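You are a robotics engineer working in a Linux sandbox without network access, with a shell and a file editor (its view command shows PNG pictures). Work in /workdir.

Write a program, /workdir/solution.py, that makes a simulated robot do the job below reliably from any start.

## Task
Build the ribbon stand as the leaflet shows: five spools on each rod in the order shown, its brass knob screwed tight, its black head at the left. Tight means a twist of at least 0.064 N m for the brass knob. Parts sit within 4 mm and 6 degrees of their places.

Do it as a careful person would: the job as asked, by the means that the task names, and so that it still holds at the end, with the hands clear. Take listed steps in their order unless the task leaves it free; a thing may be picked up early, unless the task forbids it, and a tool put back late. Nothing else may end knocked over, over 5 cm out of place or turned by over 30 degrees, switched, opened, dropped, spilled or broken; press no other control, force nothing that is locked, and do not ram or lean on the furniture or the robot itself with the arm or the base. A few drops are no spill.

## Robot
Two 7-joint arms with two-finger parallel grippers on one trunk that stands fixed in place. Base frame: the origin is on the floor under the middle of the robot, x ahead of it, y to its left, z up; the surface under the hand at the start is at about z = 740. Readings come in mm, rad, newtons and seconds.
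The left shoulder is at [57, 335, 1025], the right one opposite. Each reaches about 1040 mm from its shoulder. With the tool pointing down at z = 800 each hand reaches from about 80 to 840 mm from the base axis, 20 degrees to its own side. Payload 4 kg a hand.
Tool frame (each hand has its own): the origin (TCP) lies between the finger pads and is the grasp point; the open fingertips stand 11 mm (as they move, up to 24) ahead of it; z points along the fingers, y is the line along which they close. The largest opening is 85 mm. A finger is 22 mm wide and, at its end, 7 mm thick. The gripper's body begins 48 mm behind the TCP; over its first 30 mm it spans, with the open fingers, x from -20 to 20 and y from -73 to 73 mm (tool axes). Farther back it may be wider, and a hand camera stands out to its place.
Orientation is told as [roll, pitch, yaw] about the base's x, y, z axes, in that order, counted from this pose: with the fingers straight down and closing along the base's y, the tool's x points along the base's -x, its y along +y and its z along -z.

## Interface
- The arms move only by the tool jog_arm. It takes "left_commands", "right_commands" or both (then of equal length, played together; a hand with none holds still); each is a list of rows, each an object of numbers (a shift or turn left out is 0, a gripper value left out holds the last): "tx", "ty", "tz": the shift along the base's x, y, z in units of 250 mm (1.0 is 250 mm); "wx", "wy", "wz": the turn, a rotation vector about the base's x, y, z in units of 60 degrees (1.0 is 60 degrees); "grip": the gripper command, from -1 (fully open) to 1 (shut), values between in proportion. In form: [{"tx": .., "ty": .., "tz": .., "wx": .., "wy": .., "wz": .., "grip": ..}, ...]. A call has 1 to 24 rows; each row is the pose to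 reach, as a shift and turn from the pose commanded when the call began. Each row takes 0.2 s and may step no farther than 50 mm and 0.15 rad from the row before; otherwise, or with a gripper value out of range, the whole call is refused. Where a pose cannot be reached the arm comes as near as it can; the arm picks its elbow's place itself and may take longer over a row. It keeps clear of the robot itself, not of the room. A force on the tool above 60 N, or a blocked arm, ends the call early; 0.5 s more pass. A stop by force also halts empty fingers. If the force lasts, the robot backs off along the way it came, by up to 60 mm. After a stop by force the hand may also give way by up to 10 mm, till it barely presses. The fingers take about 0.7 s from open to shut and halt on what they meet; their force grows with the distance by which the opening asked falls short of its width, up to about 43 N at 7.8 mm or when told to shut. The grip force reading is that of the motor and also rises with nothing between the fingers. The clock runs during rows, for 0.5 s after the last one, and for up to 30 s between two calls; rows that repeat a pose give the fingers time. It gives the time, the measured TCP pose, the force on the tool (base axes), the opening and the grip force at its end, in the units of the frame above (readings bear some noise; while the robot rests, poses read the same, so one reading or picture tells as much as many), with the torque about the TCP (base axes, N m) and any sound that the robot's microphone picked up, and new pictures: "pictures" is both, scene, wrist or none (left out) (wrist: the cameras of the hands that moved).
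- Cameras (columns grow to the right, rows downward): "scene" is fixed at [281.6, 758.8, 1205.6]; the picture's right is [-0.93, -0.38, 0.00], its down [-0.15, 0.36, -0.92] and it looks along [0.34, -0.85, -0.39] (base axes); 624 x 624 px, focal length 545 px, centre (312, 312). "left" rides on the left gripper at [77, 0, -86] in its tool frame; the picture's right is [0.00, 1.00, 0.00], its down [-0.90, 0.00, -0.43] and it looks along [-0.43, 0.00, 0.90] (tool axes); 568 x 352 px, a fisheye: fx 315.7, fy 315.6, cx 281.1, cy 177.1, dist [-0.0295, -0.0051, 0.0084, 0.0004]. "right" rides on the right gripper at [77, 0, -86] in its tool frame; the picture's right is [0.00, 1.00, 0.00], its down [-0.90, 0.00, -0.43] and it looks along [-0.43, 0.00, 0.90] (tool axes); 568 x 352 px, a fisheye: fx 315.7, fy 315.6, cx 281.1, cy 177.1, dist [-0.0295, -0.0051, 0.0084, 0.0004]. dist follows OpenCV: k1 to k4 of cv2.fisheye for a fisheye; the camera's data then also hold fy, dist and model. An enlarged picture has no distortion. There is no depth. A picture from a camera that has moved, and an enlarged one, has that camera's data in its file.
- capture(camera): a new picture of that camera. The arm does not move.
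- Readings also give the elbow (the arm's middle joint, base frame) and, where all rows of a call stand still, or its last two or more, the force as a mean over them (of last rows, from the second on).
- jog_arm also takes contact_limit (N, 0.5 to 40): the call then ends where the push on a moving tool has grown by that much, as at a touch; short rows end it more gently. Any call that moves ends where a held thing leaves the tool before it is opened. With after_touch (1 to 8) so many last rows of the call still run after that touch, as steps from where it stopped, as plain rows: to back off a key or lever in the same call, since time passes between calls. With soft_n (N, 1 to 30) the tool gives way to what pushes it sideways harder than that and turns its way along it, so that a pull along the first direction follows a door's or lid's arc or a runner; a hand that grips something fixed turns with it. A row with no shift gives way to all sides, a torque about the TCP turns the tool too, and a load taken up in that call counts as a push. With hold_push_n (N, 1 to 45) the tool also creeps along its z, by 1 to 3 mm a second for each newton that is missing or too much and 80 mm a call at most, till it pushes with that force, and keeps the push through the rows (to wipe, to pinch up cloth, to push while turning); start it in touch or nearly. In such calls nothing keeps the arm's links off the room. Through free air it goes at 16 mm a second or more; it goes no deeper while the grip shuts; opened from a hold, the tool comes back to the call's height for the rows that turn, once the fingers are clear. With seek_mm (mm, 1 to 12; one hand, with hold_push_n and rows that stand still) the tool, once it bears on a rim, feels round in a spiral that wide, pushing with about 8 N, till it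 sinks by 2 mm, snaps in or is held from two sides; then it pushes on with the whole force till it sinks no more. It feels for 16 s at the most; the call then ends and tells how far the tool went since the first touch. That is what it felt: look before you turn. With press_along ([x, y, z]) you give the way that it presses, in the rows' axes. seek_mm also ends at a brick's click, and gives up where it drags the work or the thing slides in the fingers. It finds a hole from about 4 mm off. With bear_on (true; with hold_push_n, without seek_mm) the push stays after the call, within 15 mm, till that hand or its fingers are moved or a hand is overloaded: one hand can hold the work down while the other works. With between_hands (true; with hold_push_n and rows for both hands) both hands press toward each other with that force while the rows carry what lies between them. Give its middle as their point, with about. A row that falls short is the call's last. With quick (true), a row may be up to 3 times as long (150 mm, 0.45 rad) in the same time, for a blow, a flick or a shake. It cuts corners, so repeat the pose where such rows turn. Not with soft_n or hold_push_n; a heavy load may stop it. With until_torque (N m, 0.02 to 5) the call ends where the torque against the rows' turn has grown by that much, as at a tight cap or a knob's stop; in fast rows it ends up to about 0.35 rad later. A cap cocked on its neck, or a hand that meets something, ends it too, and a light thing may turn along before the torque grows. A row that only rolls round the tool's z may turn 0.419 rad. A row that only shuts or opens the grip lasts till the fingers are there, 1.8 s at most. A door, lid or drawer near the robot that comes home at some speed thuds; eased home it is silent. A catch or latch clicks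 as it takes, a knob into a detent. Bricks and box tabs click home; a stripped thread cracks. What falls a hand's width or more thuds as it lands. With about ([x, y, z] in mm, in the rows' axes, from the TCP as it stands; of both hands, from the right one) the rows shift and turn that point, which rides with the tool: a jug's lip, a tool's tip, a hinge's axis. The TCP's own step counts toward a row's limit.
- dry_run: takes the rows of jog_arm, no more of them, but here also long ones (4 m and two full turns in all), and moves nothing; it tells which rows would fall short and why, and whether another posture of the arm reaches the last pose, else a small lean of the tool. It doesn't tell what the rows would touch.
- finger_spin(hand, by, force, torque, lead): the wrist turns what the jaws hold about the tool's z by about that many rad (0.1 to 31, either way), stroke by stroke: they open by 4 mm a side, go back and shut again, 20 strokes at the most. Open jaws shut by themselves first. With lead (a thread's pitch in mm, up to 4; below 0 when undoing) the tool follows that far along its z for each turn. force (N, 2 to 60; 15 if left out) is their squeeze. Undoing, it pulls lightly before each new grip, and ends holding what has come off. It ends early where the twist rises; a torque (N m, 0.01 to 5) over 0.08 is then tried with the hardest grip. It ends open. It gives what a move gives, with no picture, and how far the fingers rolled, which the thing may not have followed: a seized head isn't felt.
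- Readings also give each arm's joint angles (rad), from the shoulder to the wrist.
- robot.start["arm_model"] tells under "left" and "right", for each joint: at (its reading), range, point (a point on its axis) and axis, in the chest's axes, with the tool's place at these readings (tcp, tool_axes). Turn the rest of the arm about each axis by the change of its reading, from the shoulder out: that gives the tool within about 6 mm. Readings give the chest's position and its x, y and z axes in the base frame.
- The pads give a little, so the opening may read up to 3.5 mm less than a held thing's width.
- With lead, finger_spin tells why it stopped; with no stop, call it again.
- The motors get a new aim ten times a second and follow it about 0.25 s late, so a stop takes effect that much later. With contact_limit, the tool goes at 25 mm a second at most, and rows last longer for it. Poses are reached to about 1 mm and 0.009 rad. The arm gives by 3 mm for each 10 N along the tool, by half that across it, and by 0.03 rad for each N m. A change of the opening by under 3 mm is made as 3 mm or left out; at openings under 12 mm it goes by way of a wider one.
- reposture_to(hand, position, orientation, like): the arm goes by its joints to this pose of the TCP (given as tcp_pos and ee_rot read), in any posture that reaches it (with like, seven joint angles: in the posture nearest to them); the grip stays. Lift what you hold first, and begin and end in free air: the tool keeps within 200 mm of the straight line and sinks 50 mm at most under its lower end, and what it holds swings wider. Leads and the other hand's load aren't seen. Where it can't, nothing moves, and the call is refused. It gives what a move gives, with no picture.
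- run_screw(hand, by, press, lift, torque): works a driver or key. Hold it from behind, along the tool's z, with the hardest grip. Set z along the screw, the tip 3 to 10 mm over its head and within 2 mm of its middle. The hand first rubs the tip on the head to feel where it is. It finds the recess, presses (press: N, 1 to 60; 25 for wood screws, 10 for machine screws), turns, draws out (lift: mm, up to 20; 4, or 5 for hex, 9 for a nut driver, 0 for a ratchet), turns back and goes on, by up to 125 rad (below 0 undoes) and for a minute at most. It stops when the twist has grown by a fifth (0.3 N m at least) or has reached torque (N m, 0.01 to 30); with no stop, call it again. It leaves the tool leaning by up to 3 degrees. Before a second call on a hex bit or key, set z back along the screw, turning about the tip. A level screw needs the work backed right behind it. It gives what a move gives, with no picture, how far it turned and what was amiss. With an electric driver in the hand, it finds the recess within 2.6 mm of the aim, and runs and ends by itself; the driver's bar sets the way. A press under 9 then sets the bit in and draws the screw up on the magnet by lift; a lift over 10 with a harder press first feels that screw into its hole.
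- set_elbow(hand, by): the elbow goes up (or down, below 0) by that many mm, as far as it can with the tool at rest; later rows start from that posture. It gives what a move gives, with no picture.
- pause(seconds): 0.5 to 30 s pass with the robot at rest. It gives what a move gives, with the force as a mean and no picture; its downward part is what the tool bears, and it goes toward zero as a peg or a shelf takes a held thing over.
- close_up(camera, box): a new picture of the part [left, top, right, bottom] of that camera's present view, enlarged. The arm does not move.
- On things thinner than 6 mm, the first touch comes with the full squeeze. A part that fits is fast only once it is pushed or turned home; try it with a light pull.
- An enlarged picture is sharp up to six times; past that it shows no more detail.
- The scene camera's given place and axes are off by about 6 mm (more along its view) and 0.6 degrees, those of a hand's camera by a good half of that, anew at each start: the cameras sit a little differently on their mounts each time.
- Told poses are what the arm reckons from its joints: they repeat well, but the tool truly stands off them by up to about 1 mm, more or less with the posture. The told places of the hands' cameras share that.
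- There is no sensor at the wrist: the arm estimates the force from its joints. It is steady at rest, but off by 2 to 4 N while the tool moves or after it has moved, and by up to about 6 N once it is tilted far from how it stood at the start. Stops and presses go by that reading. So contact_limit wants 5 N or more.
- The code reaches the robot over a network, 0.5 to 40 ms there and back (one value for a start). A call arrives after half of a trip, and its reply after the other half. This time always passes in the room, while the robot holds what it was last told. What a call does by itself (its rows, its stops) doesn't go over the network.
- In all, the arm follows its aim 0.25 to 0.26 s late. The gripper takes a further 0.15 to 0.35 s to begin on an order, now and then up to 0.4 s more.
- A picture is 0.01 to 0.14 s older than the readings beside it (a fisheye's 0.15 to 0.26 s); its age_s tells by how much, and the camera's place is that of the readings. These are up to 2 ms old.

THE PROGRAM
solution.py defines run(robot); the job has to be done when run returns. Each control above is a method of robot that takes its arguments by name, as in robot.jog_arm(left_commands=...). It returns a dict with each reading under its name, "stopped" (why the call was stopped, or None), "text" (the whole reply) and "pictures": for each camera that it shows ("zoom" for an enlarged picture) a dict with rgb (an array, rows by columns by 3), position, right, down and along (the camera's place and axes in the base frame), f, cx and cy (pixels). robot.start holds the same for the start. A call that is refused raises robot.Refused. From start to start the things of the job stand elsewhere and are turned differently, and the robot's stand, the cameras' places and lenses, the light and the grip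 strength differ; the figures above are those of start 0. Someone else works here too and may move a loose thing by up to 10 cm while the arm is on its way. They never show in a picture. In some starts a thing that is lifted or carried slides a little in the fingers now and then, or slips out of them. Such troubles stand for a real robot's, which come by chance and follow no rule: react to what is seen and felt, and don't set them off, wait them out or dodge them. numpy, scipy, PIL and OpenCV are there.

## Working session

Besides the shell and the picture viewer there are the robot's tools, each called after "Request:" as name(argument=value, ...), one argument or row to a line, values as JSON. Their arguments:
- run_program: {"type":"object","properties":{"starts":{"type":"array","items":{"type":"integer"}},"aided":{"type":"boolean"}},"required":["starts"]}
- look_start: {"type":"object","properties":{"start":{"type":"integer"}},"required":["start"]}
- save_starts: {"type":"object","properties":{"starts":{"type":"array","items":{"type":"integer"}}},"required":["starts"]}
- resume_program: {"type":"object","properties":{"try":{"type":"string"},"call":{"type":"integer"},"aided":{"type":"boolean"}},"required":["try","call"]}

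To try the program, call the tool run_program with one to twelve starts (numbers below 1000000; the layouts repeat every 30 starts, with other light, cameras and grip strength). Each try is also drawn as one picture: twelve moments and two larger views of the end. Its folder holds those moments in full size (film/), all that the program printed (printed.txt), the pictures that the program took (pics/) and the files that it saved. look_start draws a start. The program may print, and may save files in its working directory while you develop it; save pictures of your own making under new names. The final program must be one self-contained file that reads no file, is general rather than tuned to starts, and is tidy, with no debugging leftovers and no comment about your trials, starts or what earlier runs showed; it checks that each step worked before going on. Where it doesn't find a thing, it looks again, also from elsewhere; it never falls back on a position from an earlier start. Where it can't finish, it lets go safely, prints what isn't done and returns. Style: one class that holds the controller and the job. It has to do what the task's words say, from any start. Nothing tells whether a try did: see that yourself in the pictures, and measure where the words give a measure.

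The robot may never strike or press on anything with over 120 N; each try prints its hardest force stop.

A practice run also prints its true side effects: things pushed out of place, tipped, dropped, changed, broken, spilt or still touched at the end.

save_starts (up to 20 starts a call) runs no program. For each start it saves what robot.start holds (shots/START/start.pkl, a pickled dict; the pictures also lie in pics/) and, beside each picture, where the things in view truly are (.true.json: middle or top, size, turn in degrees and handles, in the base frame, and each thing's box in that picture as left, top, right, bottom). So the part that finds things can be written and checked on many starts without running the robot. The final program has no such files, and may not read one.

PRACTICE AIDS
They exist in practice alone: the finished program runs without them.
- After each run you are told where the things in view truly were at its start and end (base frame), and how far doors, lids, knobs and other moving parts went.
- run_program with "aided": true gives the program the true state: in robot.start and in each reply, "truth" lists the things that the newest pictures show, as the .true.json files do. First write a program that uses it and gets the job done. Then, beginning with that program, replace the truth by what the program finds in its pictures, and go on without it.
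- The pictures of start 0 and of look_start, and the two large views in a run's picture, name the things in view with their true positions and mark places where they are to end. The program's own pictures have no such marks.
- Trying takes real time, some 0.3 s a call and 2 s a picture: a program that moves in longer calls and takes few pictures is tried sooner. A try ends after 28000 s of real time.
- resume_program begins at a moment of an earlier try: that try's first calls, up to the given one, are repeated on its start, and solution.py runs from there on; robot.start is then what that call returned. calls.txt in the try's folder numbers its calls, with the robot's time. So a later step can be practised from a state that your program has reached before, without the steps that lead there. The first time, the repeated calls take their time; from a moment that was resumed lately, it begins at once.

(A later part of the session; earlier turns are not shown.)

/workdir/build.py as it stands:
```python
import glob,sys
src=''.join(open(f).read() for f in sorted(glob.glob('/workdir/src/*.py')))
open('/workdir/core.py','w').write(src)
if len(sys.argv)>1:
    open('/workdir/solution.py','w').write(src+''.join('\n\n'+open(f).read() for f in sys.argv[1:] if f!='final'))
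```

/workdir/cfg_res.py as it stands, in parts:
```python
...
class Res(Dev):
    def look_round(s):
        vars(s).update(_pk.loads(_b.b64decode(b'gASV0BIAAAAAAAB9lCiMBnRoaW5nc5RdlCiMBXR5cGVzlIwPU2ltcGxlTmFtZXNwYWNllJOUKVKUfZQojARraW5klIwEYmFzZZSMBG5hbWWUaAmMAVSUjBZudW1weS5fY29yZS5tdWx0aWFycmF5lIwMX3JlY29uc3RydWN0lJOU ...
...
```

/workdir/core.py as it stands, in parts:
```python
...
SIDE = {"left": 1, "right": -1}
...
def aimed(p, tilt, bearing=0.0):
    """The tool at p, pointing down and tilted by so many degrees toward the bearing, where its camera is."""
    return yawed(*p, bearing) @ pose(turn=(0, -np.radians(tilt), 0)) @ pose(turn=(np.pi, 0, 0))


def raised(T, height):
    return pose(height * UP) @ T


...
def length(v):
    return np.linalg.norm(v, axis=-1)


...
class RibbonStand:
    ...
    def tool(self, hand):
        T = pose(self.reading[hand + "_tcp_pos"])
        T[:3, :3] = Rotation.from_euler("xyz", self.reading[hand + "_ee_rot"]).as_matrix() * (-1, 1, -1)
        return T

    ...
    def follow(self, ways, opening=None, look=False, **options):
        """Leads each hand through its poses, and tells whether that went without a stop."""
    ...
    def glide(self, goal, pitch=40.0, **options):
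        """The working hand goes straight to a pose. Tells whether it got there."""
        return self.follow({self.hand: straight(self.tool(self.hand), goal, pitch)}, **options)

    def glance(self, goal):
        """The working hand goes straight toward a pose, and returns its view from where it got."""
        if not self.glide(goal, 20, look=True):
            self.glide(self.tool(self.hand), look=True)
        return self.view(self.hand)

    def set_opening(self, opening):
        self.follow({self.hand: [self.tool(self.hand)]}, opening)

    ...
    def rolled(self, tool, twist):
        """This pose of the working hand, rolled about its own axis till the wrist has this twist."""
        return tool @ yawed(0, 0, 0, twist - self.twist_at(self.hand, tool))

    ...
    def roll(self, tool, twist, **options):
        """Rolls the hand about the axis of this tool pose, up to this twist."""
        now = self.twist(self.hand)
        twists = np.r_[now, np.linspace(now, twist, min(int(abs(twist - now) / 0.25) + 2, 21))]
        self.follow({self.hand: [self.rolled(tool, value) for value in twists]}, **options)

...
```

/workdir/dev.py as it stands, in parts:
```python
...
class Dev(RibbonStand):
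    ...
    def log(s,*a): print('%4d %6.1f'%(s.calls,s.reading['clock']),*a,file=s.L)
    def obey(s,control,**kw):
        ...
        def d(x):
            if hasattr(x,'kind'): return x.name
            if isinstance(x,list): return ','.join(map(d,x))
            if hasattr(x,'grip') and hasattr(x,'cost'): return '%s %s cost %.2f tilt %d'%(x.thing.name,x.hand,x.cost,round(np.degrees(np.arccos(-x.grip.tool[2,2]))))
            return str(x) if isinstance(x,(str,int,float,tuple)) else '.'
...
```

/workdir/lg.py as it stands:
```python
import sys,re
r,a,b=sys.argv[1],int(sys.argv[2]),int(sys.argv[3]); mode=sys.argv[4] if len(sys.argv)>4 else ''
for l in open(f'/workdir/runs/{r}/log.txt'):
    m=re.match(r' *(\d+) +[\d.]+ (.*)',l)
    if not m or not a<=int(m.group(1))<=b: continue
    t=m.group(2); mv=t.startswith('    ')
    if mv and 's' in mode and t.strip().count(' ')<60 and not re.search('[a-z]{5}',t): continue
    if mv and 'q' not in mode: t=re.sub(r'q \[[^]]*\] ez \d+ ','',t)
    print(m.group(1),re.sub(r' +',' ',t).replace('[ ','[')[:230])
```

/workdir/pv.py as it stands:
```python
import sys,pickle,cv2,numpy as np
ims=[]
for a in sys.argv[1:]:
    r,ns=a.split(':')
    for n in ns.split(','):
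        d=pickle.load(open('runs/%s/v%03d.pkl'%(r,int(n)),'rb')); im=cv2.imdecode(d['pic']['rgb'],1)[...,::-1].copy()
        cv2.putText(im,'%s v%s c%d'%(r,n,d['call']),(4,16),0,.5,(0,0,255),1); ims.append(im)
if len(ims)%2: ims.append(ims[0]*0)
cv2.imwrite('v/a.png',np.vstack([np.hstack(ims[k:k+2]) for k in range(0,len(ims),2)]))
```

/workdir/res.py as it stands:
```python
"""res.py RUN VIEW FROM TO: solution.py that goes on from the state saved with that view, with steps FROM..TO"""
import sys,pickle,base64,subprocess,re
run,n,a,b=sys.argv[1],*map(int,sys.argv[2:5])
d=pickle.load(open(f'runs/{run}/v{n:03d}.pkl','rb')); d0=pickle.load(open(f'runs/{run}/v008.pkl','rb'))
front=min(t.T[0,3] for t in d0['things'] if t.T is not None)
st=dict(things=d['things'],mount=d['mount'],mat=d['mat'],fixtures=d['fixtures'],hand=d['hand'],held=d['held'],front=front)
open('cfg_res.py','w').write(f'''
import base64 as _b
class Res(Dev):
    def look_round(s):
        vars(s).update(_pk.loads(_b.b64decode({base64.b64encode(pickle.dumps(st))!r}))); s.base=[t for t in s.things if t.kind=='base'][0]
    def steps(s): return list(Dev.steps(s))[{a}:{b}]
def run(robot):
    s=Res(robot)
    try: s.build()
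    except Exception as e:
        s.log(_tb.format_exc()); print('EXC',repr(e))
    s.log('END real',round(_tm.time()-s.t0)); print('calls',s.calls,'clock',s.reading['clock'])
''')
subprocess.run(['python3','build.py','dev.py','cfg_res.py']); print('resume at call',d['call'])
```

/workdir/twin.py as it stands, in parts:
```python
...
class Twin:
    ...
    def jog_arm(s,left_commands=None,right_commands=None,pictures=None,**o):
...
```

```bash
cd /workdir && python3 lg.py 043_start162 155 167 | cut -c1-200; echo; python3 lg.py 043_start95 176 186 | cut -c1-200; echo; python3 lg.py 043_start79 166 176 | cut -c1-200;  echo; python3 lg.py 043_start79 202 212 | cut -c1-200; python3 pv.py 043_start162:38,39 043_start95:44,45 043_start79:41,42,50,51
```

```text
155  l n24 err [0.2 0.2 0.1] [0 4 -6] p [428 188 921] F [-1.2, 0.8, -0.6] Tz 0.07 w 60.0 
155  confirm v37 front rod +6 share0 0.74 max 0.74 [0.2 1.1 0. ] TRUTH [-0.5 0.4 0. ] yaw -120.0 92.0 tilt 0.0 0
156  l n1 err [-0.1 -0.3 0.1] [1 6 -1] p [427 188 921] F [-1.3, 0.2, -0.9] Tz 0.09 w 60.0 
157  l n1 err [0.1 -0.3 0.1] [-7 -2 0] p [428 188 921] F [-1.0, 0.0, -0.7] Tz 0.01 w 27.7 
157 > wind 15
158  l n22 err [1.8 -0.1 -1.8] [1 -3 6] p [429 188 919] F [-3.1, 0.9, 14.6] Tz 0.15 w 27.4 
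159  l n1 err [-1.7 0.6 -7.9] [-2 5 0] p [428 188 920] F [-1.2, -0.3, -0.1] Tz 0.13 w 27.4 
159 < wind 14.6
160  l n1 err [0. -0.1 0. ] [0 0 0] p [428 188 920] F [-1.4, -0.4, -0.2] Tz 0.09 w 60.0 
161  l n24 err [-0. 0.3 -0.2] [1 -8 1] p [428 189 921] F [-0.6, -0.1, -1.1] Tz 0.06 w 60.0 
161  confirm v38 front rod +6 share0 0.74 max 0.74 [-0.7 0.1 0. ] TRUTH [-0.2 0.5 0. ] yaw -120.0 90.0 tilt 0.0 0
162  l n1 err [-0.2 -0.7 0.5] [-1 2 1] p [427 188 922] F [-0.6, -0.1, -1.6] Tz 0.08 w 60.0 
163  l n1 err [0. 0. 0.] [0 0 0] p [427 188 922] F [-0.7, 0.0, -1.5] Tz 0.1 w 27.7 
163 > wind 15
164  l n22 err [1.9 -0.4 -2.1] [-2 -2 -1] p [428 187 919] F [-2.0, -0.1, 14.2] Tz 0.1 w 27.7 
165  l n1 err [-1.6 1.1 -6.6] [4 8 0] p [427 188 921] F [-0.7, 0.0, 0.5] Tz 0.0 w 27.7 
165 < wind 14.2
166  l n1 err [0. 0.1 -0.8] [0 0 0] p [427 189 920] F [-1.0, 0.4, 0.7] Tz 0.09 w 60.0 
167  l n24 err [0. -0.7 0.1] [-4 -3 -4] p [427 188 921] F [-0.6, -0.5, -0.4] Tz 0.01 w 60.0 heard: thud
167  lose front rod [427. 189. 740.]
167  confirm v39 front rod +6 share0 0.08 max 0.14 
167 SETBACK the front rod isn't where it was
167 > look_at .

176  l n1 err [0. 0.1 -0.1] [0 0 2] p [672 142 921] F [-0.1, -0.3, 0.2] Tz -0.04 w 27.9 
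176 > wind 15
177  l n22 err [1.6 -0.9 -1.6] [-2 -11 1] p [674 141 919] F [-0.6, 0.2, 14.7] Tz 0.05 w 27.9 
178  l n1 err [0. 0.1 -8.1] [-1 4 -2] p [674 141 919] F [0.8, -0.3, 4.7] Tz 0.02 w 27.9 
178 < wind 14.7
179  l n1 err [-0.1 0. 0. ] [0 -2 0] p [674 141 919] F [0.6, 0.1, -0.3] Tz 0.05 w 60.5 
180  l n24 err [-1.1 0.8 -3.8] [10 -1 1] p [672 142 917] F [0.8, -1.0, -0.6] Tz -0.02 w 60.5 
180  confirm v44 front rod +6 share0 0.74 max 0.74 [1.1 0.2 0. ] TRUTH [-0.1 0.6 0. ] yaw 0.0 106.0 tilt 0.0 0
181  l n1 err [-0.1 0.7 0.3] [0 0 0] p [674 142 921] F [-0.9, -0.8, -0.2] Tz -0.14 w 60.5 
182  l n1 err [-0.1 0. 0.1] [0 0 0] p [674 142 921] F [-1.0, -0.6, 0.0] Tz -0.15 w 27.9 
182 > wind 15
183  l n22 err [2.4 -2.1 -0.9] [-10 -12 5] p [676 140 920] F [-1.6, -0.2, 16.2] Tz -0.09 w 27.9 
184  l n1 err [-0.6 0.4 -8.1] [-1 4 -4] p [676 141 921] F [0.7, -1.0, 6.1] Tz -0.15 w 27.9 
184 < wind 16.2
185  l n1 err [-0.1 -0.2 0.7] [-1 -2 0] p [675 140 921] F [-1.2, 0.0, -0.6] Tz -0.11 w 60.5 
186  l n24 err [-1.9 1.3 -5.3] [15 -3 -5] p [672 143 916] F [0.8, -0.4, -0.2] Tz -0.1 w 60.5 
186  lose front rod [674. 142. 740.]
186  confirm v45 front rod +6 share0 0.12 max 0.28 
186 SETBACK the front rod isn't where it was
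186 > look_at .

166  l n1 err [1.2 -0.2 0.6] [-8 3 9] p [616 76 921] F [-1.1, 0.6, 0.7] Tz -0.07 w 27.9 
166 > wind 15
167  l n22 err [0.6 -1.3 -1.5] [-2 -6 -4] p [616 75 920] F [-3.3, 0.9, 14.3] Tz -0.08 w 27.9 
168  l n1 err [-0.6 0.6 -8.1] [0 2 -1] p [616 76 920] F [-1.6, -0.5, 3.2] Tz -0.07 w 27.9 
168 < wind 14.3
169  l n1 err [-0.2 0. 0.1] [0 -2 0] p [616 76 920] F [-2.0, 0.0, -1.0] Tz -0.07 w 60.5 
170  l n24 err [-1. 0.9 -3.4] [11 -1 -5] p [614 77 918] F [-0.4, 1.2, 0.6] Tz -0.15 w 60.5 
170  confirm v41 front rod +6 share0 0.79 max 0.79 [0.6 -0.3 0. ] TRUTH [-0.4 1.1 0. ] yaw 0.0 -88.0 tilt 0.0 0
171  l n1 err [0.8 0. 0.2] [-1 2 4] p [616 76 921] F [-2.7, 0.4, 1.6] Tz -0.32 w 60.5 
172  l n1 err [-0.1 -0.1 -0.1] [0 0 0] p [616 76 921] F [-2.7, 0.1, 1.7] Tz -0.31 w 27.9 
172 > wind 15
173  l n22 err [1.6 -1.7 -0.8] [-10 -12 3] p [618 74 920] F [-0.9, 0.5, 16.3] Tz -0.1 w 27.6 
174  l n1 err [-0.7 0.5 -8. ] [-2 1 -2] p [617 75 920] F [0.8, 0.0, 5.9] Tz -0.14 w 27.6 
174 < wind 16.3
175  l n1 err [0. 0. 0.4] [0 -2 -1] p [617 75 921] F [-0.9, 1.3, 0.7] Tz -0.14 w 60.5 
176  l n24 err [-1.3 0.4 -4.4] [21 -5 1] p [614 76 917] F [-0.2, 1.4, -0.7] Tz -0.07 w 60.5 
176  lose front rod [616. 76. 740.]
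176  confirm v42 front rod +6 share0 0.16 max 0.18 
176 SETBACK the front rod isn't where it was
176 > look_at .

202  r p [526 35 858] F [-0.2, 2.4, 0.6] Tz 0.01 w 72.4 right hand out of reach, approached as far as the arm can: row 1
203  r n12 err [0.6 -0.3 1.5] [5 2 2] p [495 67 962] F [-1.3, 2.5, 0.5] Tz -0.18 w 60.5 
204  r n4 err [-0.6 -0.3 -0.9] [-2 0 0] p [502 80 960] F [0.5, 2.1, -0.2] Tz 0.1 w 60.5 
204  confirm v49 front rod +6 share0 0.63 max 0.67 [-0.7 0.8 0. ] TRUTH [0.1 0.1 0. ] yaw 120.0 -34.0 tilt 0.0 0
205  r n5 err [0.6 0.7 -0.4] [-3 2 0] p [503 82 921] F [-0.6, 1.7, 0.7] Tz -0.05 w 60.5 
206  r n10 err [-0.3 -0.8 0.8] [6 -3 -4] p [502 80 922] F [0.6, 3.6, 0.2] Tz -0.02 w 60.5 
206  confirm v50 front rod +6 share0 0.69 max 0.69 [-0.2 0.1 0. ] TRUTH [-0.1 0.2 0. ] yaw 120.0 -34.0 tilt 0.0 0
207  r n1 err [-0. 0.6 0. ] [1 4 4] p [502 82 921] F [-0.2, 1.4, -0.1] Tz -0.05 w 60.5 
208  r n1 err [0.5 -0.3 -0.1] [-5 -2 -1] p [502 82 921] F [-0.7, 1.4, -0.8] Tz -0.03 w 27.9 
208 > wind 15
209  r n22 err [1.9 0.9 -0.5] [1 -11 3] p [504 82 920] F [-1.0, 0.9, 15.9] Tz 0.02 w 27.9 
210  r n1 err [-0.5 -0.4 -8. ] [2 -1 -3] p [504 82 921] F [0.8, 1.6, 4.4] Tz -0.12 w 27.9 
210 < wind 15.9
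211  r n1 err [-0.4 0.1 0.5] [-1 -3 1] p [503 82 921] F [-1.4, 1.6, 1.2] Tz -0.04 w 60.5 heard: thud
212  r n24 err [-1.6 -0.8 -3.2] [10 9 -3] p [500 80 918] F [-1.6, 2.0, 1.1] Tz 0.07 w 60.5 
212  lose front rod [502. 81. 740.]
212  confirm v51 front rod +6 share0 0.18 max 0.23 
212 SETBACK the front rod isn't where it was
212 > look_at .
```

View /workdir/v/a.png

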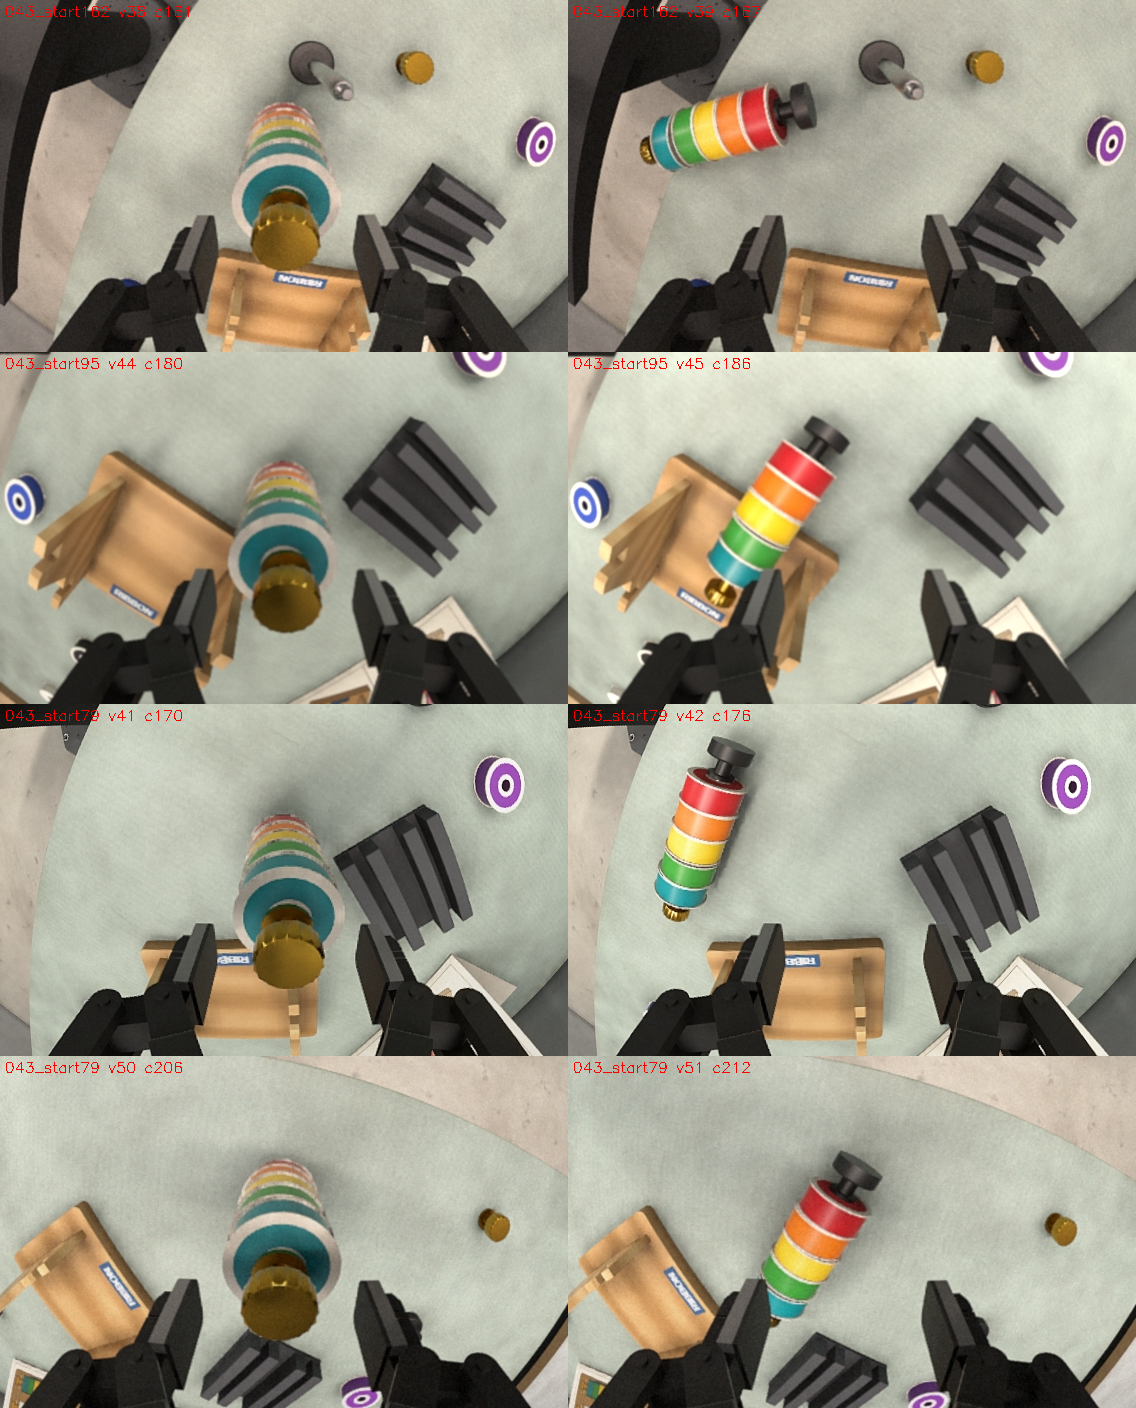

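```bash
cd /workdir && cat > solution.py <<'EOF'
import numpy as np, cv2
def run(robot):
    r=robot.start
    hand=min(('left','right'),key=lambda h:r[h+'_width'])
    def say(tag,r):
        p=np.array(r[hand+'_tcp_pos'])
        ts=[t for t in r.get('truth') or [] if np.hypot(*(np.array(t['centre'])-p)[:2])<70 and t['centre'][2]>760]
        print(tag,'t',r['clock'],'p',p,'rot',r[hand+'_ee_rot'],'F',r[hand+'_ft_force'],'w',r[hand+'_width'],'thud' in r['text'],[(t['name'][:6],t['centre'],t.get('tilt')) for t in ts if 'ribbon' not in t['name']])
    r=robot.capture(camera=hand); say('held',r)
    cv2.imwrite('held.png',r['pictures'][hand]['rgb'][...,::-1])
    r=robot.capture(camera='scene'); say('scene',r)
    s=r['pictures']['scene']; v=np.array(r[hand+'_tcp_pos'])-(0,0,70)-s['position']
    u=np.array([v@s['right'],v@s['down']])/(v@s['along'])*s['f']+(s['cx'],s['cy']); u=np.clip(u,91,532)
    z=robot.close_up(camera='scene',box=[int(u[0]-90),int(u[1]-90),int(u[0]+90),int(u[1]+90)])
    cv2.imwrite('side.png',z['pictures']['zoom']['rgb'][...,::-1])
    for w in (31,36,60):
        r=robot.jog_arm(**{hand+'_commands':[{'grip':1-2*w/85}]},pictures='wrist'); say('open %d'%w,r)
        cv2.imwrite('open%d.png'%w,r['pictures'][hand]['rgb'][...,::-1])
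EOF
```

```text
(no output)
```

Request:
resume_program(
  try="043_start79",
  call=174,
  aided=true,
)

```text
start 79: the program crashed; ended at 450 s after 1 calls; force stops 0; side effects: rack knob is still touched; picture: runs/044_start79/film.png
truly, at the start (base frame, mm): stand base middle [704.0, -108.0, 749.0], turned 177.0 degrees; side panel middle [751.0, 134.0, 815.0], turned -113.0 degrees; side panel middle [727.0, 79.0, 815.0], turned -113.0 degrees; spool rod middle [610.0, 77.0, 816.0], turned -80.0 degrees; red ribbon spool middle [880.0, -403.0, 751.0], turned 70.0 degrees; orange ribbon spool middle [786.0, -258.0, 751.0], turned 176.0 degrees; yellow ribbon spool middle [514.0, -396.0, 751.0], turned -92.0 degrees; green ribbon spool middle [654.0, -272.0, 751.0], turned -79.0 degrees; teal ribbon spool middle [509.0, -540.0, 751.0], turned -100.0 degrees; spool rod middle [632.0, 259.0, 816.0], turned 96.0 degrees; black ribbon spool middle [773.0, -342.0, 751.0], turned -72.0 degrees; blue ribbon spool middle [533.0, -290.0, 751.0], turned -14.0 degrees; purple ribbon spool middle [753.0, 247.0, 751.0], turned 92.0 degrees; pink ribbon spool middle [584.0, -451.0, 751.0], turned -180.0 degrees; white ribbon spool middle [703.0, -499.0, 751.0], turned -154.0 degrees; brass knob middle [486.0, 300.0, 754.0], turned 156.0 degrees
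truly, at the end (base frame, mm): stand base middle [673.0, -109.0, 749.0], turned -143.0 degrees; side panel middle [726.0, -68.0, 810.0], turned -143.0 degrees; side panel middle [620.0, -149.0, 810.0], turned -143.0 degrees; spool rod middle [618.0, 74.0, 816.0], turned 72.0 degrees; red ribbon spool middle [618.0, 74.0, 779.0], turned -127.0 degrees; orange ribbon spool middle [617.0, 74.0, 801.0], turned -113.0 degrees; yellow ribbon spool middle [617.0, 74.0, 823.0], turned 141.0 degrees; green ribbon spool middle [617.0, 73.0, 845.0], turned -36.0 degrees; teal ribbon spool middle [617.0, 74.0, 867.0], turned -38.0 degrees; spool rod middle [632.0, 259.0, 816.0], turned 96.0 degrees; black ribbon spool middle [773.0, -342.0, 751.0], turned -72.0 degrees; blue ribbon spool middle [533.0, -290.0, 751.0], turned -14.0 degrees; purple ribbon spool middle [753.0, 247.0, 751.0], turned 92.0 degrees; pink ribbon spool middle [584.0, -451.0, 751.0], turned -180.0 degrees; white ribbon spool middle [703.0, -499.0, 751.0], turned -154.0 degrees; brass knob middle [486.0, 300.0, 754.0], turned 156.0 degrees
Traceback (most recent call last):
  File "solution.py", line 9, in run
    r=robot.capture(camera=hand); say('held',r)
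                                  ~~~^^^^^^^^^^
  File "solution.py", line 6, in say
    p=np.array(r[hand+'_tcp_pos'])
               ~^^^^^^^^^^^^^^^^^
KeyError: 'left_tcp_pos'
```

```bash
cd /workdir && cat > solution.py <<'EOF'
import numpy as np, cv2
def run(robot):
    r=robot.start
    hand=min(('left','right'),key=lambda h:r[h+'_width'])
    def say(tag,r):
        p=np.array(r[hand+'_tcp_pos'])
        ts=[t for t in r.get('truth') or [] if np.hypot(*(np.array(t['centre'])-p)[:2])<110 and ('rod' in t['name'] or 'knob' in t['name'])]
        print(tag,'t',r['clock'],'p',p,'rot',r[hand+'_ee_rot'],'F',r[hand+'_ft_force'],'w',r[hand+'_width'],'thud' in r['text'],[(t['name'][:6],t['centre'],t.get('tilt'),t['yaw']) for t in ts])
    say('start',r)
    for k,w in enumerate((60,60,60)):
        r=robot.jog_arm(**{hand+'_commands':[{'grip':1-2*w/85}]},pictures='wrist'); say('open %d'%w,r)
        cv2.imwrite('open%d.png'%k,r['pictures'][hand]['rgb'][...,::-1])
EOF
```

```text
(no output)
```

Request:
resume_program(
  try="043_start79",
  call=174,
  aided=true,
)

```text
start 79: the program ran to its end; ended at 453 s after 3 calls; force stops 0; side effects: none; picture: runs/045_start79/film.png
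truly, at the start (base frame, mm): stand base middle [704.0, -108.0, 749.0], turned 177.0 degrees; side panel middle [751.0, 134.0, 815.0], turned -113.0 degrees; side panel middle [727.0, 79.0, 815.0], turned -113.0 degrees; spool rod middle [610.0, 77.0, 816.0], turned -80.0 degrees; red ribbon spool middle [880.0, -403.0, 751.0], turned 70.0 degrees; orange ribbon spool middle [786.0, -258.0, 751.0], turned 176.0 degrees; yellow ribbon spool middle [514.0, -396.0, 751.0], turned -92.0 degrees; green ribbon spool middle [654.0, -272.0, 751.0], turned -79.0 degrees; teal ribbon spool middle [509.0, -540.0, 751.0], turned -100.0 degrees; spool rod middle [632.0, 259.0, 816.0], turned 96.0 degrees; black ribbon spool middle [773.0, -342.0, 751.0], turned -72.0 degrees; blue ribbon spool middle [533.0, -290.0, 751.0], turned -14.0 degrees; purple ribbon spool middle [753.0, 247.0, 751.0], turned 92.0 degrees; pink ribbon spool middle [584.0, -451.0, 751.0], turned -180.0 degrees; white ribbon spool middle [703.0, -499.0, 751.0], turned -154.0 degrees; brass knob middle [486.0, 300.0, 754.0], turned 156.0 degrees
truly, at the end (base frame, mm): stand base middle [673.0, -109.0, 749.0], turned -143.0 degrees; side panel middle [727.0, -68.0, 810.0], turned -143.0 degrees; side panel middle [620.0, -149.0, 810.0], turned -143.0 degrees; spool rod middle [531.0, 23.0, 765.0], turned 4.0 degrees; red ribbon spool middle [528.0, 57.0, 767.0], turned 7.0 degrees; orange ribbon spool middle [530.0, 35.0, 766.0], turned -173.0 degrees; yellow ribbon spool middle [531.0, 12.0, 766.0], turned 7.0 degrees; green ribbon spool middle [533.0, -11.0, 766.0], turned -173.0 degrees; teal ribbon spool middle [535.0, -33.0, 766.0], turned -174.0 degrees; spool rod middle [632.0, 259.0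, 816.0], turned 96.0 degrees; black ribbon spool middle [773.0, -342.0, 751.0], turned -72.0 degrees; blue ribbon spool middle [533.0, -290.0, 751.0], turned -14.0 degrees; purple ribbon spool middle [753.0, 247.0, 751.0], turned 92.0 degrees; pink ribbon spool middle [584.0, -451.0, 751.0], turned -180.0 degrees; white ribbon spool middle [703.0, -499.0, 751.0], turned -154.0 degrees; brass knob middle [486.0, 300.0, 754.0], turned 156.0 degrees
start t 449.5 p [617.   74.8 920.6] rot [-0.014, -0.009, 0.108] F [0.8, 0.0, 5.9] w 27.6 False [('spool ', [618.0, 74.0, 816.0], 0, 72.0)]
open 60 t 451.1 p [617.   74.8 921. ] rot [-0.014, -0.01, 0.107] F [-0.9, 1.3, 0.7] w 60.5 False [('spool ', [618.0, 104.0, 818.0], 15, 73.0)]
open 60 t 451.8 p [616.9  74.8 920.6] rot [-0.014, -0.008, 0.107] F [-0.9, 1.3, 0.7] w 60.5 False [('spool ', [570.0, 28.0, 766.0], 90, 7.0)]
open 60 t 452.6 p [617.   74.8 920.7] rot [-0.014, -0.008, 0.107] F [-0.9, 1.2, 0.7] w 60.5 False [('spool ', [531.0, 23.0, 765.0], 90, 4.0)]
```

```bash
cd /workdir && cat > mk.py <<'EOF'
import sys
open('solution.py','w').write('''import numpy as np, cv2
def run(robot):
    r=robot.start
    hand=min(('left','right'),key=lambda h:r[h+'_width'])
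    def say(tag,r):
        p=np.array(r[hand+'_tcp_pos'])
        ts=[t for t in r.get('truth') or [] if np.hypot(*(np.array(t['centre'])-p)[:2])<110 and ('rod' in t['name'] or 'knob' in t['name'])]
        print(tag,'t',r['clock'],'p',p,'F',r[hand+'_ft_force'],'T',r[hand+'_wrist_torque'],'w',r[hand+'_width'],'g',r[hand+'_gripper_force'],[(t['centre'],t.get('tilt'),t['yaw']) for t in ts])
    for k,(w,dz) in enumerate(%s):
        row={'tz':dz/250}
        if w is not None: row['grip']=1-2*w/85
        r=robot.jog_arm(**{hand+'_commands':[row]},pictures='wrist'); say('%%s %%s'%%(w,dz),r)
        cv2.imwrite('open%%d.png'%%k,r['pictures'][hand]['rgb'][...,::-1])
'''%sys.argv[1])
EOF
python3 mk.py "[(None,0),(23,0),(26.5,0),(30,0),(35,0),(60,0),(60,0)]"
```

```text
(no output)
```

Request:
resume_program(
  try="043_start79",
  call=174,
  aided=true,
)

```text
start 79: the program ran to its end; ended at 458 s after 7 calls; force stops 0; side effects: rack knob is still touched; picture: runs/046_start79/film.png
truly, at the start (base frame, mm): stand base middle [704.0, -108.0, 749.0], turned 177.0 degrees; side panel middle [751.0, 134.0, 815.0], turned -113.0 degrees; side panel middle [727.0, 79.0, 815.0], turned -113.0 degrees; spool rod middle [610.0, 77.0, 816.0], turned -80.0 degrees; red ribbon spool middle [880.0, -403.0, 751.0], turned 70.0 degrees; orange ribbon spool middle [786.0, -258.0, 751.0], turned 176.0 degrees; yellow ribbon spool middle [514.0, -396.0, 751.0], turned -92.0 degrees; green ribbon spool middle [654.0, -272.0, 751.0], turned -79.0 degrees; teal ribbon spool middle [509.0, -540.0, 751.0], turned -100.0 degrees; spool rod middle [632.0, 259.0, 816.0], turned 96.0 degrees; black ribbon spool middle [773.0, -342.0, 751.0], turned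 -72.0 degrees; blue ribbon spool middle [533.0, -290.0, 751.0], turned -14.0 degrees; purple ribbon spool middle [753.0, 247.0, 751.0], turned 92.0 degrees; pink ribbon spool middle [584.0, -451.0, 751.0], turned -180.0 degrees; white ribbon spool middle [703.0, -499.0, 751.0], turned -154.0 degrees; brass knob middle [486.0, 300.0, 754.0], turned 156.0 degrees
truly, at the end (base frame, mm): stand base middle [673.0, -109.0, 749.0], turned -143.0 degrees; side panel middle [726.0, -68.0, 810.0], turned -143.0 degrees; side panel middle [620.0, -149.0, 810.0], turned -143.0 degrees; spool rod middle [616.0, 98.0, 817.0], turned 77.0 degrees; red ribbon spool middle [616.0, 101.0, 780.0], turned -122.0 degrees; orange ribbon spool middle [615.0, 99.0, 802.0], turned -108.0 degrees; yellow ribbon spool middle [615.0, 97.0, 824.0], turned 146.0 degrees; green ribbon spool middle [615.0, 95.0, 846.0], turned -31.0 degrees; teal ribbon spool middle [615.0, 93.0, 868.0], turned -33.0 degrees; spool rod middle [632.0, 259.0, 816.0], turned 96.0 degrees; black ribbon spool middle [773.0, -342.0, 751.0], turned -72.0 degrees; blue ribbon spool middle [533.0, -290.0, 751.0], turned -14.0 degrees; purple ribbon spool middle [753.0, 247.0, 751.0], turned 92.0 degrees; pink ribbon spool middle [584.0, -451.0, 751.0], turned -180.0 degrees; white ribbon spool middle [703.0, -499.0, 751.0], turned -154.0 degrees; brass knob middle [486.0, 300.0, 754.0], turned 156.0 degrees
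None 0 t 450.2 p [616.9  74.8 920.6] F [0.7, 0.1, 6.3] T [-0.56, -0.42, -0.13] w 27.6 g 40.4 [([618.0, 74.0, 816.0], 0, 72.0)]
23 0 t 451.9 p [617.   74.8 920.6] F [-0.3, 1.3, 1.5] T [-0.39, -0.3, -0.12] w 27.9 g 21.7 [([618.0, 74.0, 816.0], 0, 72.0)]
26.5 0 t 453.4 p [617.  75. 921.] F [-0.6, 1.7, 0.8] T [-0.4, -0.29, -0.14] w 28.3 g 17.1 [([618.0, 77.0, 816.0], 2, 77.0)]
30 0 t 454.6 p [616.9  75.1 920.6] F [-0.2, 1.6, 0.8] T [-0.36, -0.26, -0.1] w 30.4 g 0.4 [([618.0, 79.0, 817.0], 2, 77.0)]
35 0 t 456.0 p [616.9  75.1 920.6] F [-0.2, 1.6, 0.5] T [-0.37, -0.26, -0.11] w 35.6 g 0.6 [([618.0, 81.0, 816.0], 2, 77.0)]
60 0 t 457.3 p [617.   75.1 920.8] F [-0.3, 2.0, -0.7] T [-0.47, -0.26, -0.1] w 60.5 g 0.0 [([616.0, 98.0, 817.0], 4, 77.0)]
60 0 t 458.1 p [616.9  75.1 920.5] F [-0.3, 2.0, -0.8] T [-0.46, -0.27, -0.1] w 60.5 g 0.2 [([616.0, 98.0, 817.0], 4, 77.0)]
```

```bash
cd /workdir && python3 mk.py "[(None,2.5),(60,0),(60,0)]"
```

```text
(no output)
```

Request:
resume_program(
  try="043_start79",
  call=174,
  aided=true,
)

```text
start 79: the program ran to its end; ended at 452 s after 3 calls; force stops 0; side effects: none; picture: runs/047_start79/film.png
truly, at the start (base frame, mm): stand base middle [704.0, -108.0, 749.0], turned 177.0 degrees; side panel middle [751.0, 134.0, 815.0], turned -113.0 degrees; side panel middle [727.0, 79.0, 815.0], turned -113.0 degrees; spool rod middle [610.0, 77.0, 816.0], turned -80.0 degrees; red ribbon spool middle [880.0, -403.0, 751.0], turned 70.0 degrees; orange ribbon spool middle [786.0, -258.0, 751.0], turned 176.0 degrees; yellow ribbon spool middle [514.0, -396.0, 751.0], turned -92.0 degrees; green ribbon spool middle [654.0, -272.0, 751.0], turned -79.0 degrees; teal ribbon spool middle [509.0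, -540.0, 751.0], turned -100.0 degrees; spool rod middle [632.0, 259.0, 816.0], turned 96.0 degrees; black ribbon spool middle [773.0, -342.0, 751.0], turned -72.0 degrees; blue ribbon spool middle [533.0, -290.0, 751.0], turned -14.0 degrees; purple ribbon spool middle [753.0, 247.0, 751.0], turned 92.0 degrees; pink ribbon spool middle [584.0, -451.0, 751.0], turned -180.0 degrees; white ribbon spool middle [703.0, -499.0, 751.0], turned -154.0 degrees; brass knob middle [486.0, 300.0, 754.0], turned 156.0 degrees
truly, at the end (base frame, mm): stand base middle [673.0, -109.0, 749.0], turned -143.0 degrees; side panel middle [726.0, -68.0, 810.0], turned -143.0 degrees; side panel middle [620.0, -149.0, 810.0], turned -143.0 degrees; spool rod middle [616.0, 76.0, 816.0], turned 72.0 degrees; red ribbon spool middle [616.0, 76.0, 779.0], turned -127.0 degrees; orange ribbon spool middle [615.0, 76.0, 801.0], turned -113.0 degrees; yellow ribbon spool middle [615.0, 76.0, 823.0], turned 141.0 degrees; green ribbon spool middle [615.0, 75.0, 845.0], turned -36.0 degrees; teal ribbon spool middle [615.0, 75.0, 867.0], turned -38.0 degrees; spool rod middle [632.0, 259.0, 816.0], turned 96.0 degrees; black ribbon spool middle [773.0, -342.0, 751.0], turned -72.0 degrees; blue ribbon spool middle [533.0, -290.0, 751.0], turned -14.0 degrees; purple ribbon spool middle [753.0, 247.0, 751.0], turned 92.0 degrees; pink ribbon spool middle [584.0, -451.0, 751.0], turned -180.0 degrees; white ribbon spool middle [703.0, -499.0, 751.0], turned -154.0 degrees; brass knob middle [486.0, 300.0, 754.0], turned 156.0 degrees
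None 2.5 t 450.2 p [616.1  75.9 920.7] F [-0.2, -0.6, 3.4] T [-0.34, -0.44, -0.16] w 27.6 g 40.4 [([616.0, 76.0, 816.0], 0, 72.0)]
60 0 t 451.4 p [616.1  75.8 919.6] F [-2.0, -0.2, 1.7] T [-0.18, -0.4, -0.17] w 60.5 g 0.1 [([616.0, 76.0, 816.0], 0, 72.0)]
60 0 t 452.1 p [616.1  75.8 919.6] F [-2.1, -0.1, 1.6] T [-0.18, -0.44, -0.17] w 60.5 g 0.1 [([616.0, 76.0, 816.0], 0, 72.0)]
```

```bash
cd /workdir && python3 -c "
import cv2,numpy as np
ims=[cv2.resize(cv2.imread('runs/046_start79/open%d.png'%k)[130:330,150:420],None,fx=2,fy=2,interpolation=cv2.INTER_CUBIC) for k in (0,2,3,4,5)]+[cv2.resize(cv2.imread('runs/047_start79/open1.png')[130:330,150:420],None,fx=2,fy=2,interpolation=cv2.INTER_CUBIC)]
cv2.imwrite('v/a.png',np.vstack([np.hstack(ims[k:k+2]) for k in (0,2,4)]))"
```

```text
(no output)
```

View /workdir/v/a.png

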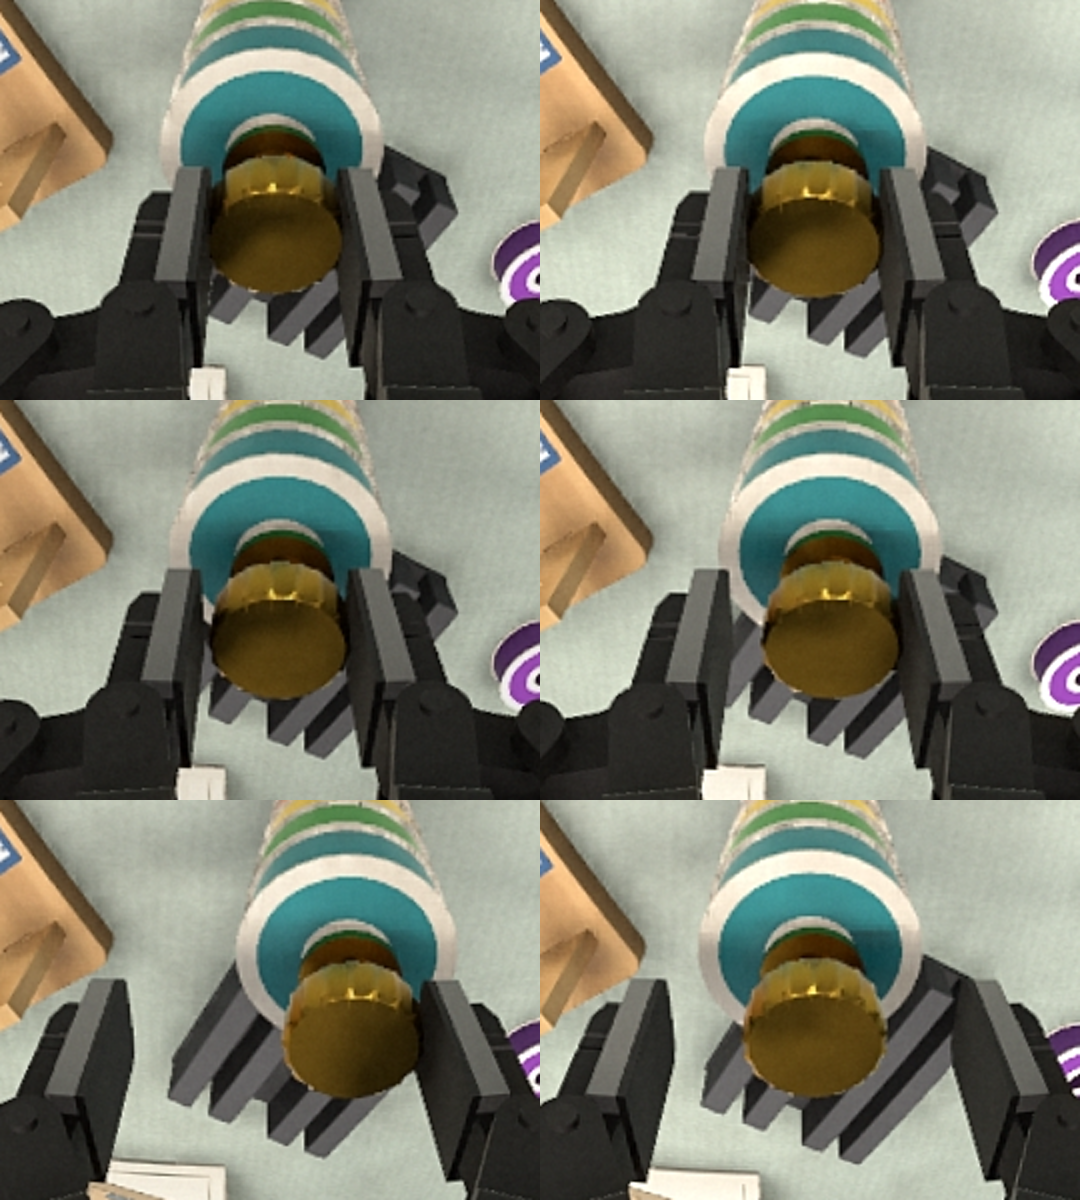

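```bash
cd /workdir && python3 res.py 043_start79 41 0 0 >/dev/null && cat > e17.py <<'EOF'
class Spin(Res):
    def tr(s):
        return min([t for t in s.reading['truth'] if 'rod' in t['name']],key=lambda t:length(np.array(t['centre'])[:2]-s.tool(s.hand)[:2,3]))
    def build(s):
        s.look_round(); s.hand=min(SIDE,key=s.opening); h=s.hand
        s.glide(raised(s.tool(h),2.5)); s.set_opening(50); s.glance(s.tool(h)); R=s.rolled(aimed((*s.tr()['centre'][:2],921),0),1.0); s.roll(R,1.0)
        for k,z in enumerate(ZS):
            c=np.array(s.tr()['centre']); R=s.rolled(aimed((*c[:2],z),0),1.0)
            s.glide(R); s.set_opening(0); z0=s.tool(h)[2,3]
            s.follow({h:[s.rolled(s.tool(h),v) for v in np.linspace(1.0,1.7,9)]},hold_push_n=15); z1=s.tool(h)[2,3]
            s.glide(raised(s.tool(h),0.55*15)); z2=s.tool(h)[2,3]; F=s.reading[h+'_ft_force'][2]
            s.follow({h:[s.tool(h)]},40,look=False); s.obey(s.robot.jog_arm,pictures='wrist',**{h+'_commands':[{}]})
            t=s.tr(); d=(np.array(t['centre'])-s.tool(h)[:3,3])@s.tool(h)[:3,:3]
            print('CYC z %.1f  %.1f %.1f %.1f F %.1f off %s tilt %s'%(z,z0,z1,z2,F,np.round(d[:2],1),t.get('tilt')),'HOOK' if (t.get('tilt') or 0)>0 or abs(d[1])>3.5 else '',file=s.L)
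            if (t.get('tilt') or 0)>20: break
            if (t.get('tilt') or 0)>0:
                s.glide(raised(s.tool(h),-5),2); s.set_opening(60); s.glance(s.tool(h)); print('CYC   after',s.tr()['centre'],s.tr().get('tilt'),file=s.L)
                if (s.tr().get('tilt') or 0)>20: break
ZS=[z+dz for dz in (0,.5,.25,.75) for z in (921,914,922,915,920,916,919,917,918,913)]
def run(robot):
    s=Spin(robot)
    try: s.build()
    except Exception as e:
        s.log(_tb.format_exc()); print('EXC',repr(e))
EOF
python3 build.py dev.py cfg_res.py e17.py
```

```text
(no output)
```

Request:
resume_program(
  try="043_start79",
  call=174,
  aided=true,
)

```text
start 79: the program ran to its end; ended at 792 s after 247 calls; force stops 0; side effects: none; picture: runs/048_start79/film.png
truly, at the start (base frame, mm): stand base middle [704.0, -108.0, 749.0], turned 177.0 degrees; side panel middle [751.0, 134.0, 815.0], turned -113.0 degrees; side panel middle [727.0, 79.0, 815.0], turned -113.0 degrees; spool rod middle [610.0, 77.0, 816.0], turned -80.0 degrees; red ribbon spool middle [880.0, -403.0, 751.0], turned 70.0 degrees; orange ribbon spool middle [786.0, -258.0, 751.0], turned 176.0 degrees; yellow ribbon spool middle [514.0, -396.0, 751.0], turned -92.0 degrees; green ribbon spool middle [654.0, -272.0, 751.0], turned -79.0 degrees; teal ribbon spool middle [509.0, -540.0, 751.0], turned -100.0 degrees; spool rod middle [632.0, 259.0, 816.0], turned 96.0 degrees; black ribbon spool middle [773.0, -342.0, 751.0], turned -72.0 degrees; blue ribbon spool middle [533.0, -290.0, 751.0], turned -14.0 degrees; purple ribbon spool middle [753.0, 247.0, 751.0], turned 92.0 degrees; pink ribbon spool middle [584.0, -451.0, 751.0], turned -180.0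 degrees; white ribbon spool middle [703.0, -499.0, 751.0], turned -154.0 degrees; brass knob middle [486.0, 300.0, 754.0], turned 156.0 degrees
truly, at the end (base frame, mm): stand base middle [673.0, -109.0, 749.0], turned -143.0 degrees; side panel middle [726.0, -68.0, 810.0], turned -143.0 degrees; side panel middle [620.0, -149.0, 810.0], turned -143.0 degrees; spool rod middle [578.0, -10.0, 816.0], turned -72.0 degrees; red ribbon spool middle [578.0, -10.0, 779.0], turned 89.0 degrees; orange ribbon spool middle [579.0, -9.0, 801.0], turned 103.0 degrees; yellow ribbon spool middle [579.0, -9.0, 823.0], turned -3.0 degrees; green ribbon spool middle [578.0, -8.0, 845.0], turned -179.0 degrees; teal ribbon spool middle [578.0, -8.0, 867.0], turned 178.0 degrees; spool rod middle [632.0, 259.0, 816.0], turned 96.0 degrees; black ribbon spool middle [773.0, -342.0, 751.0], turned -72.0 degrees; blue ribbon spool middle [533.0, -290.0, 751.0], turned -14.0 degrees; purple ribbon spool middle [753.0, 247.0, 751.0], turned 92.0 degrees; pink ribbon spool middle [584.0, -451.0, 751.0], turned -180.0 degrees; white ribbon spool middle [703.0, -499.0, 751.0], turned -154.0 degrees; brass knob middle [486.0, 300.0, 754.0], turned 156.0 degrees
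```

```bash
cd /workdir; grep CYC runs/048_start79/log.txt | sort -k3 -n | cut -c1-100
```

```text
CYC   after [603.0, 47.0, 816.0] 0
CYC z 913.0  909.0 908.7 908.9 F 4.4 off [ 3.1 -2.3] tilt 0 
CYC z 913.2  909.5 909.2 909.3 F 4.4 off [ 2.7 -0.3] tilt 0 
CYC z 913.5  911.6 911.4 911.5 F 5.0 off [ 2.6 -0.2] tilt 0 
CYC z 913.8  910.2 909.6 909.6 F 5.4 off [ 1.1 -0.3] tilt 0 
CYC z 914.0  911.4 911.0 911.1 F 3.2 off [1.  0.1] tilt 0 
CYC z 914.2  911.0 910.8 910.9 F 3.3 off [ 1.9 -0.5] tilt 0 
CYC z 914.5  910.9 910.5 910.6 F 5.1 off [ 2.6 -3.3] tilt 0 
CYC z 914.8  910.9 910.6 910.7 F 3.5 off [ 1.1 -0.1] tilt 0 
CYC z 915.0  912.2 911.8 912.0 F 4.7 off [ 1.4 -0. ] tilt 0 
CYC z 915.2  912.3 911.9 912.0 F 3.4 off [ 1.7 -0.8] tilt 0 
CYC z 915.5  911.1 910.8 910.9 F 2.8 off [ 2.5 -3.1] tilt 0 
CYC z 915.8  911.5 910.8 911.2 F 3.7 off [ 1.5 -0.6] tilt 0 
CYC z 916.0  912.1 911.8 911.9 F 5.4 off [ 0.9 -0.1] tilt 0 
CYC z 916.2  915.6 915.5 915.7 F 5.0 off [2.2 0.3] tilt 0 
CYC z 916.5  917.3 917.0 917.4 F 5.7 off [ 1.4 -0.7] tilt 0 
CYC z 916.8  912.9 912.6 912.7 F 4.6 off [ 3.1 -0.2] tilt 0 
CYC z 917.0  917.6 917.3 917.5 F 5.4 off [1.6 0.7] tilt 0 
CYC z 917.2  912.7 912.1 912.2 F 5.1 off [ 0.7 -0.2] tilt 0 
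CYC z 917.5  913.5 913.0 913.2 F 4.4 off [2.8 0.3] tilt 0 
CYC z 917.8  913.8 913.7 913.8 F 3.3 off [ 2.3 -0.2] tilt 0 
CYC z 918.0  913.9 913.4 913.5 F 6.8 off [2.5 0.7] tilt 0 
CYC z 918.2  914.2 913.8 913.9 F 4.8 off [1.4 0. ] tilt 0 
CYC z 918.5  914.6 914.3 914.4 F 5.8 off [1.1 0.4] tilt 0 
CYC z 918.8  915.4 914.9 915.0 F 6.2 off [ 1.4 -0.5] tilt 0 
CYC z 919.0  915.8 915.5 915.7 F 3.7 off [ 3.9 -2. ] tilt 0 
CYC z 919.2  914.7 914.4 914.5 F 4.7 off [ 1.1 -0.3] tilt 0 
CYC z 919.5  916.1 915.7 915.8 F 3.8 off [ 0.8 -0.9] tilt 0 
CYC z 919.8  916.0 915.6 915.5 F 5.2 off [2.6 0.1] tilt 0 
CYC z 920.0  916.3 915.8 915.9 F 3.3 off [ 1.8 -0.5] tilt 0 
CYC z 920.2  916.1 915.5 915.6 F 2.9 off [ 1.6 -1.7] tilt 0 
CYC z 920.5  920.5 920.3 920.5 F 4.6 off [-0.1  9.2] tilt 1 HOOK
CYC z 920.8  917.6 917.2 917.3 F 5.8 off [ 0.3 -0.4] tilt 0 
CYC z 921.0  921.3 920.9 921.0 F 3.0 off [-0.2  0.8] tilt 0 
CYC z 921.2  917.8 916.9 917.0 F 4.5 off [ 1.8 -0.4] tilt 0 
CYC z 921.5  920.7 920.5 920.7 F 5.0 off [0.9 0.4] tilt 0 
CYC z 921.8  917.1 916.7 916.8 F 4.7 off [ 1.9 -0.3] tilt 0 
CYC z 922.0  919.2 918.8 918.9 F 4.9 off [ 2.2 -0.5] tilt 0 
CYC z 922.2  917.9 917.4 917.5 F 4.9 off [1.3 0.1] tilt 0 
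CYC z 922.5  923.9 923.5 923.6 F 6.8 off [-0.1 -0.1] tilt 0 
CYC z 922.8  918.1 917.5 917.7 F 4.2 off [ 1.7 -0.3] tilt 0 
```

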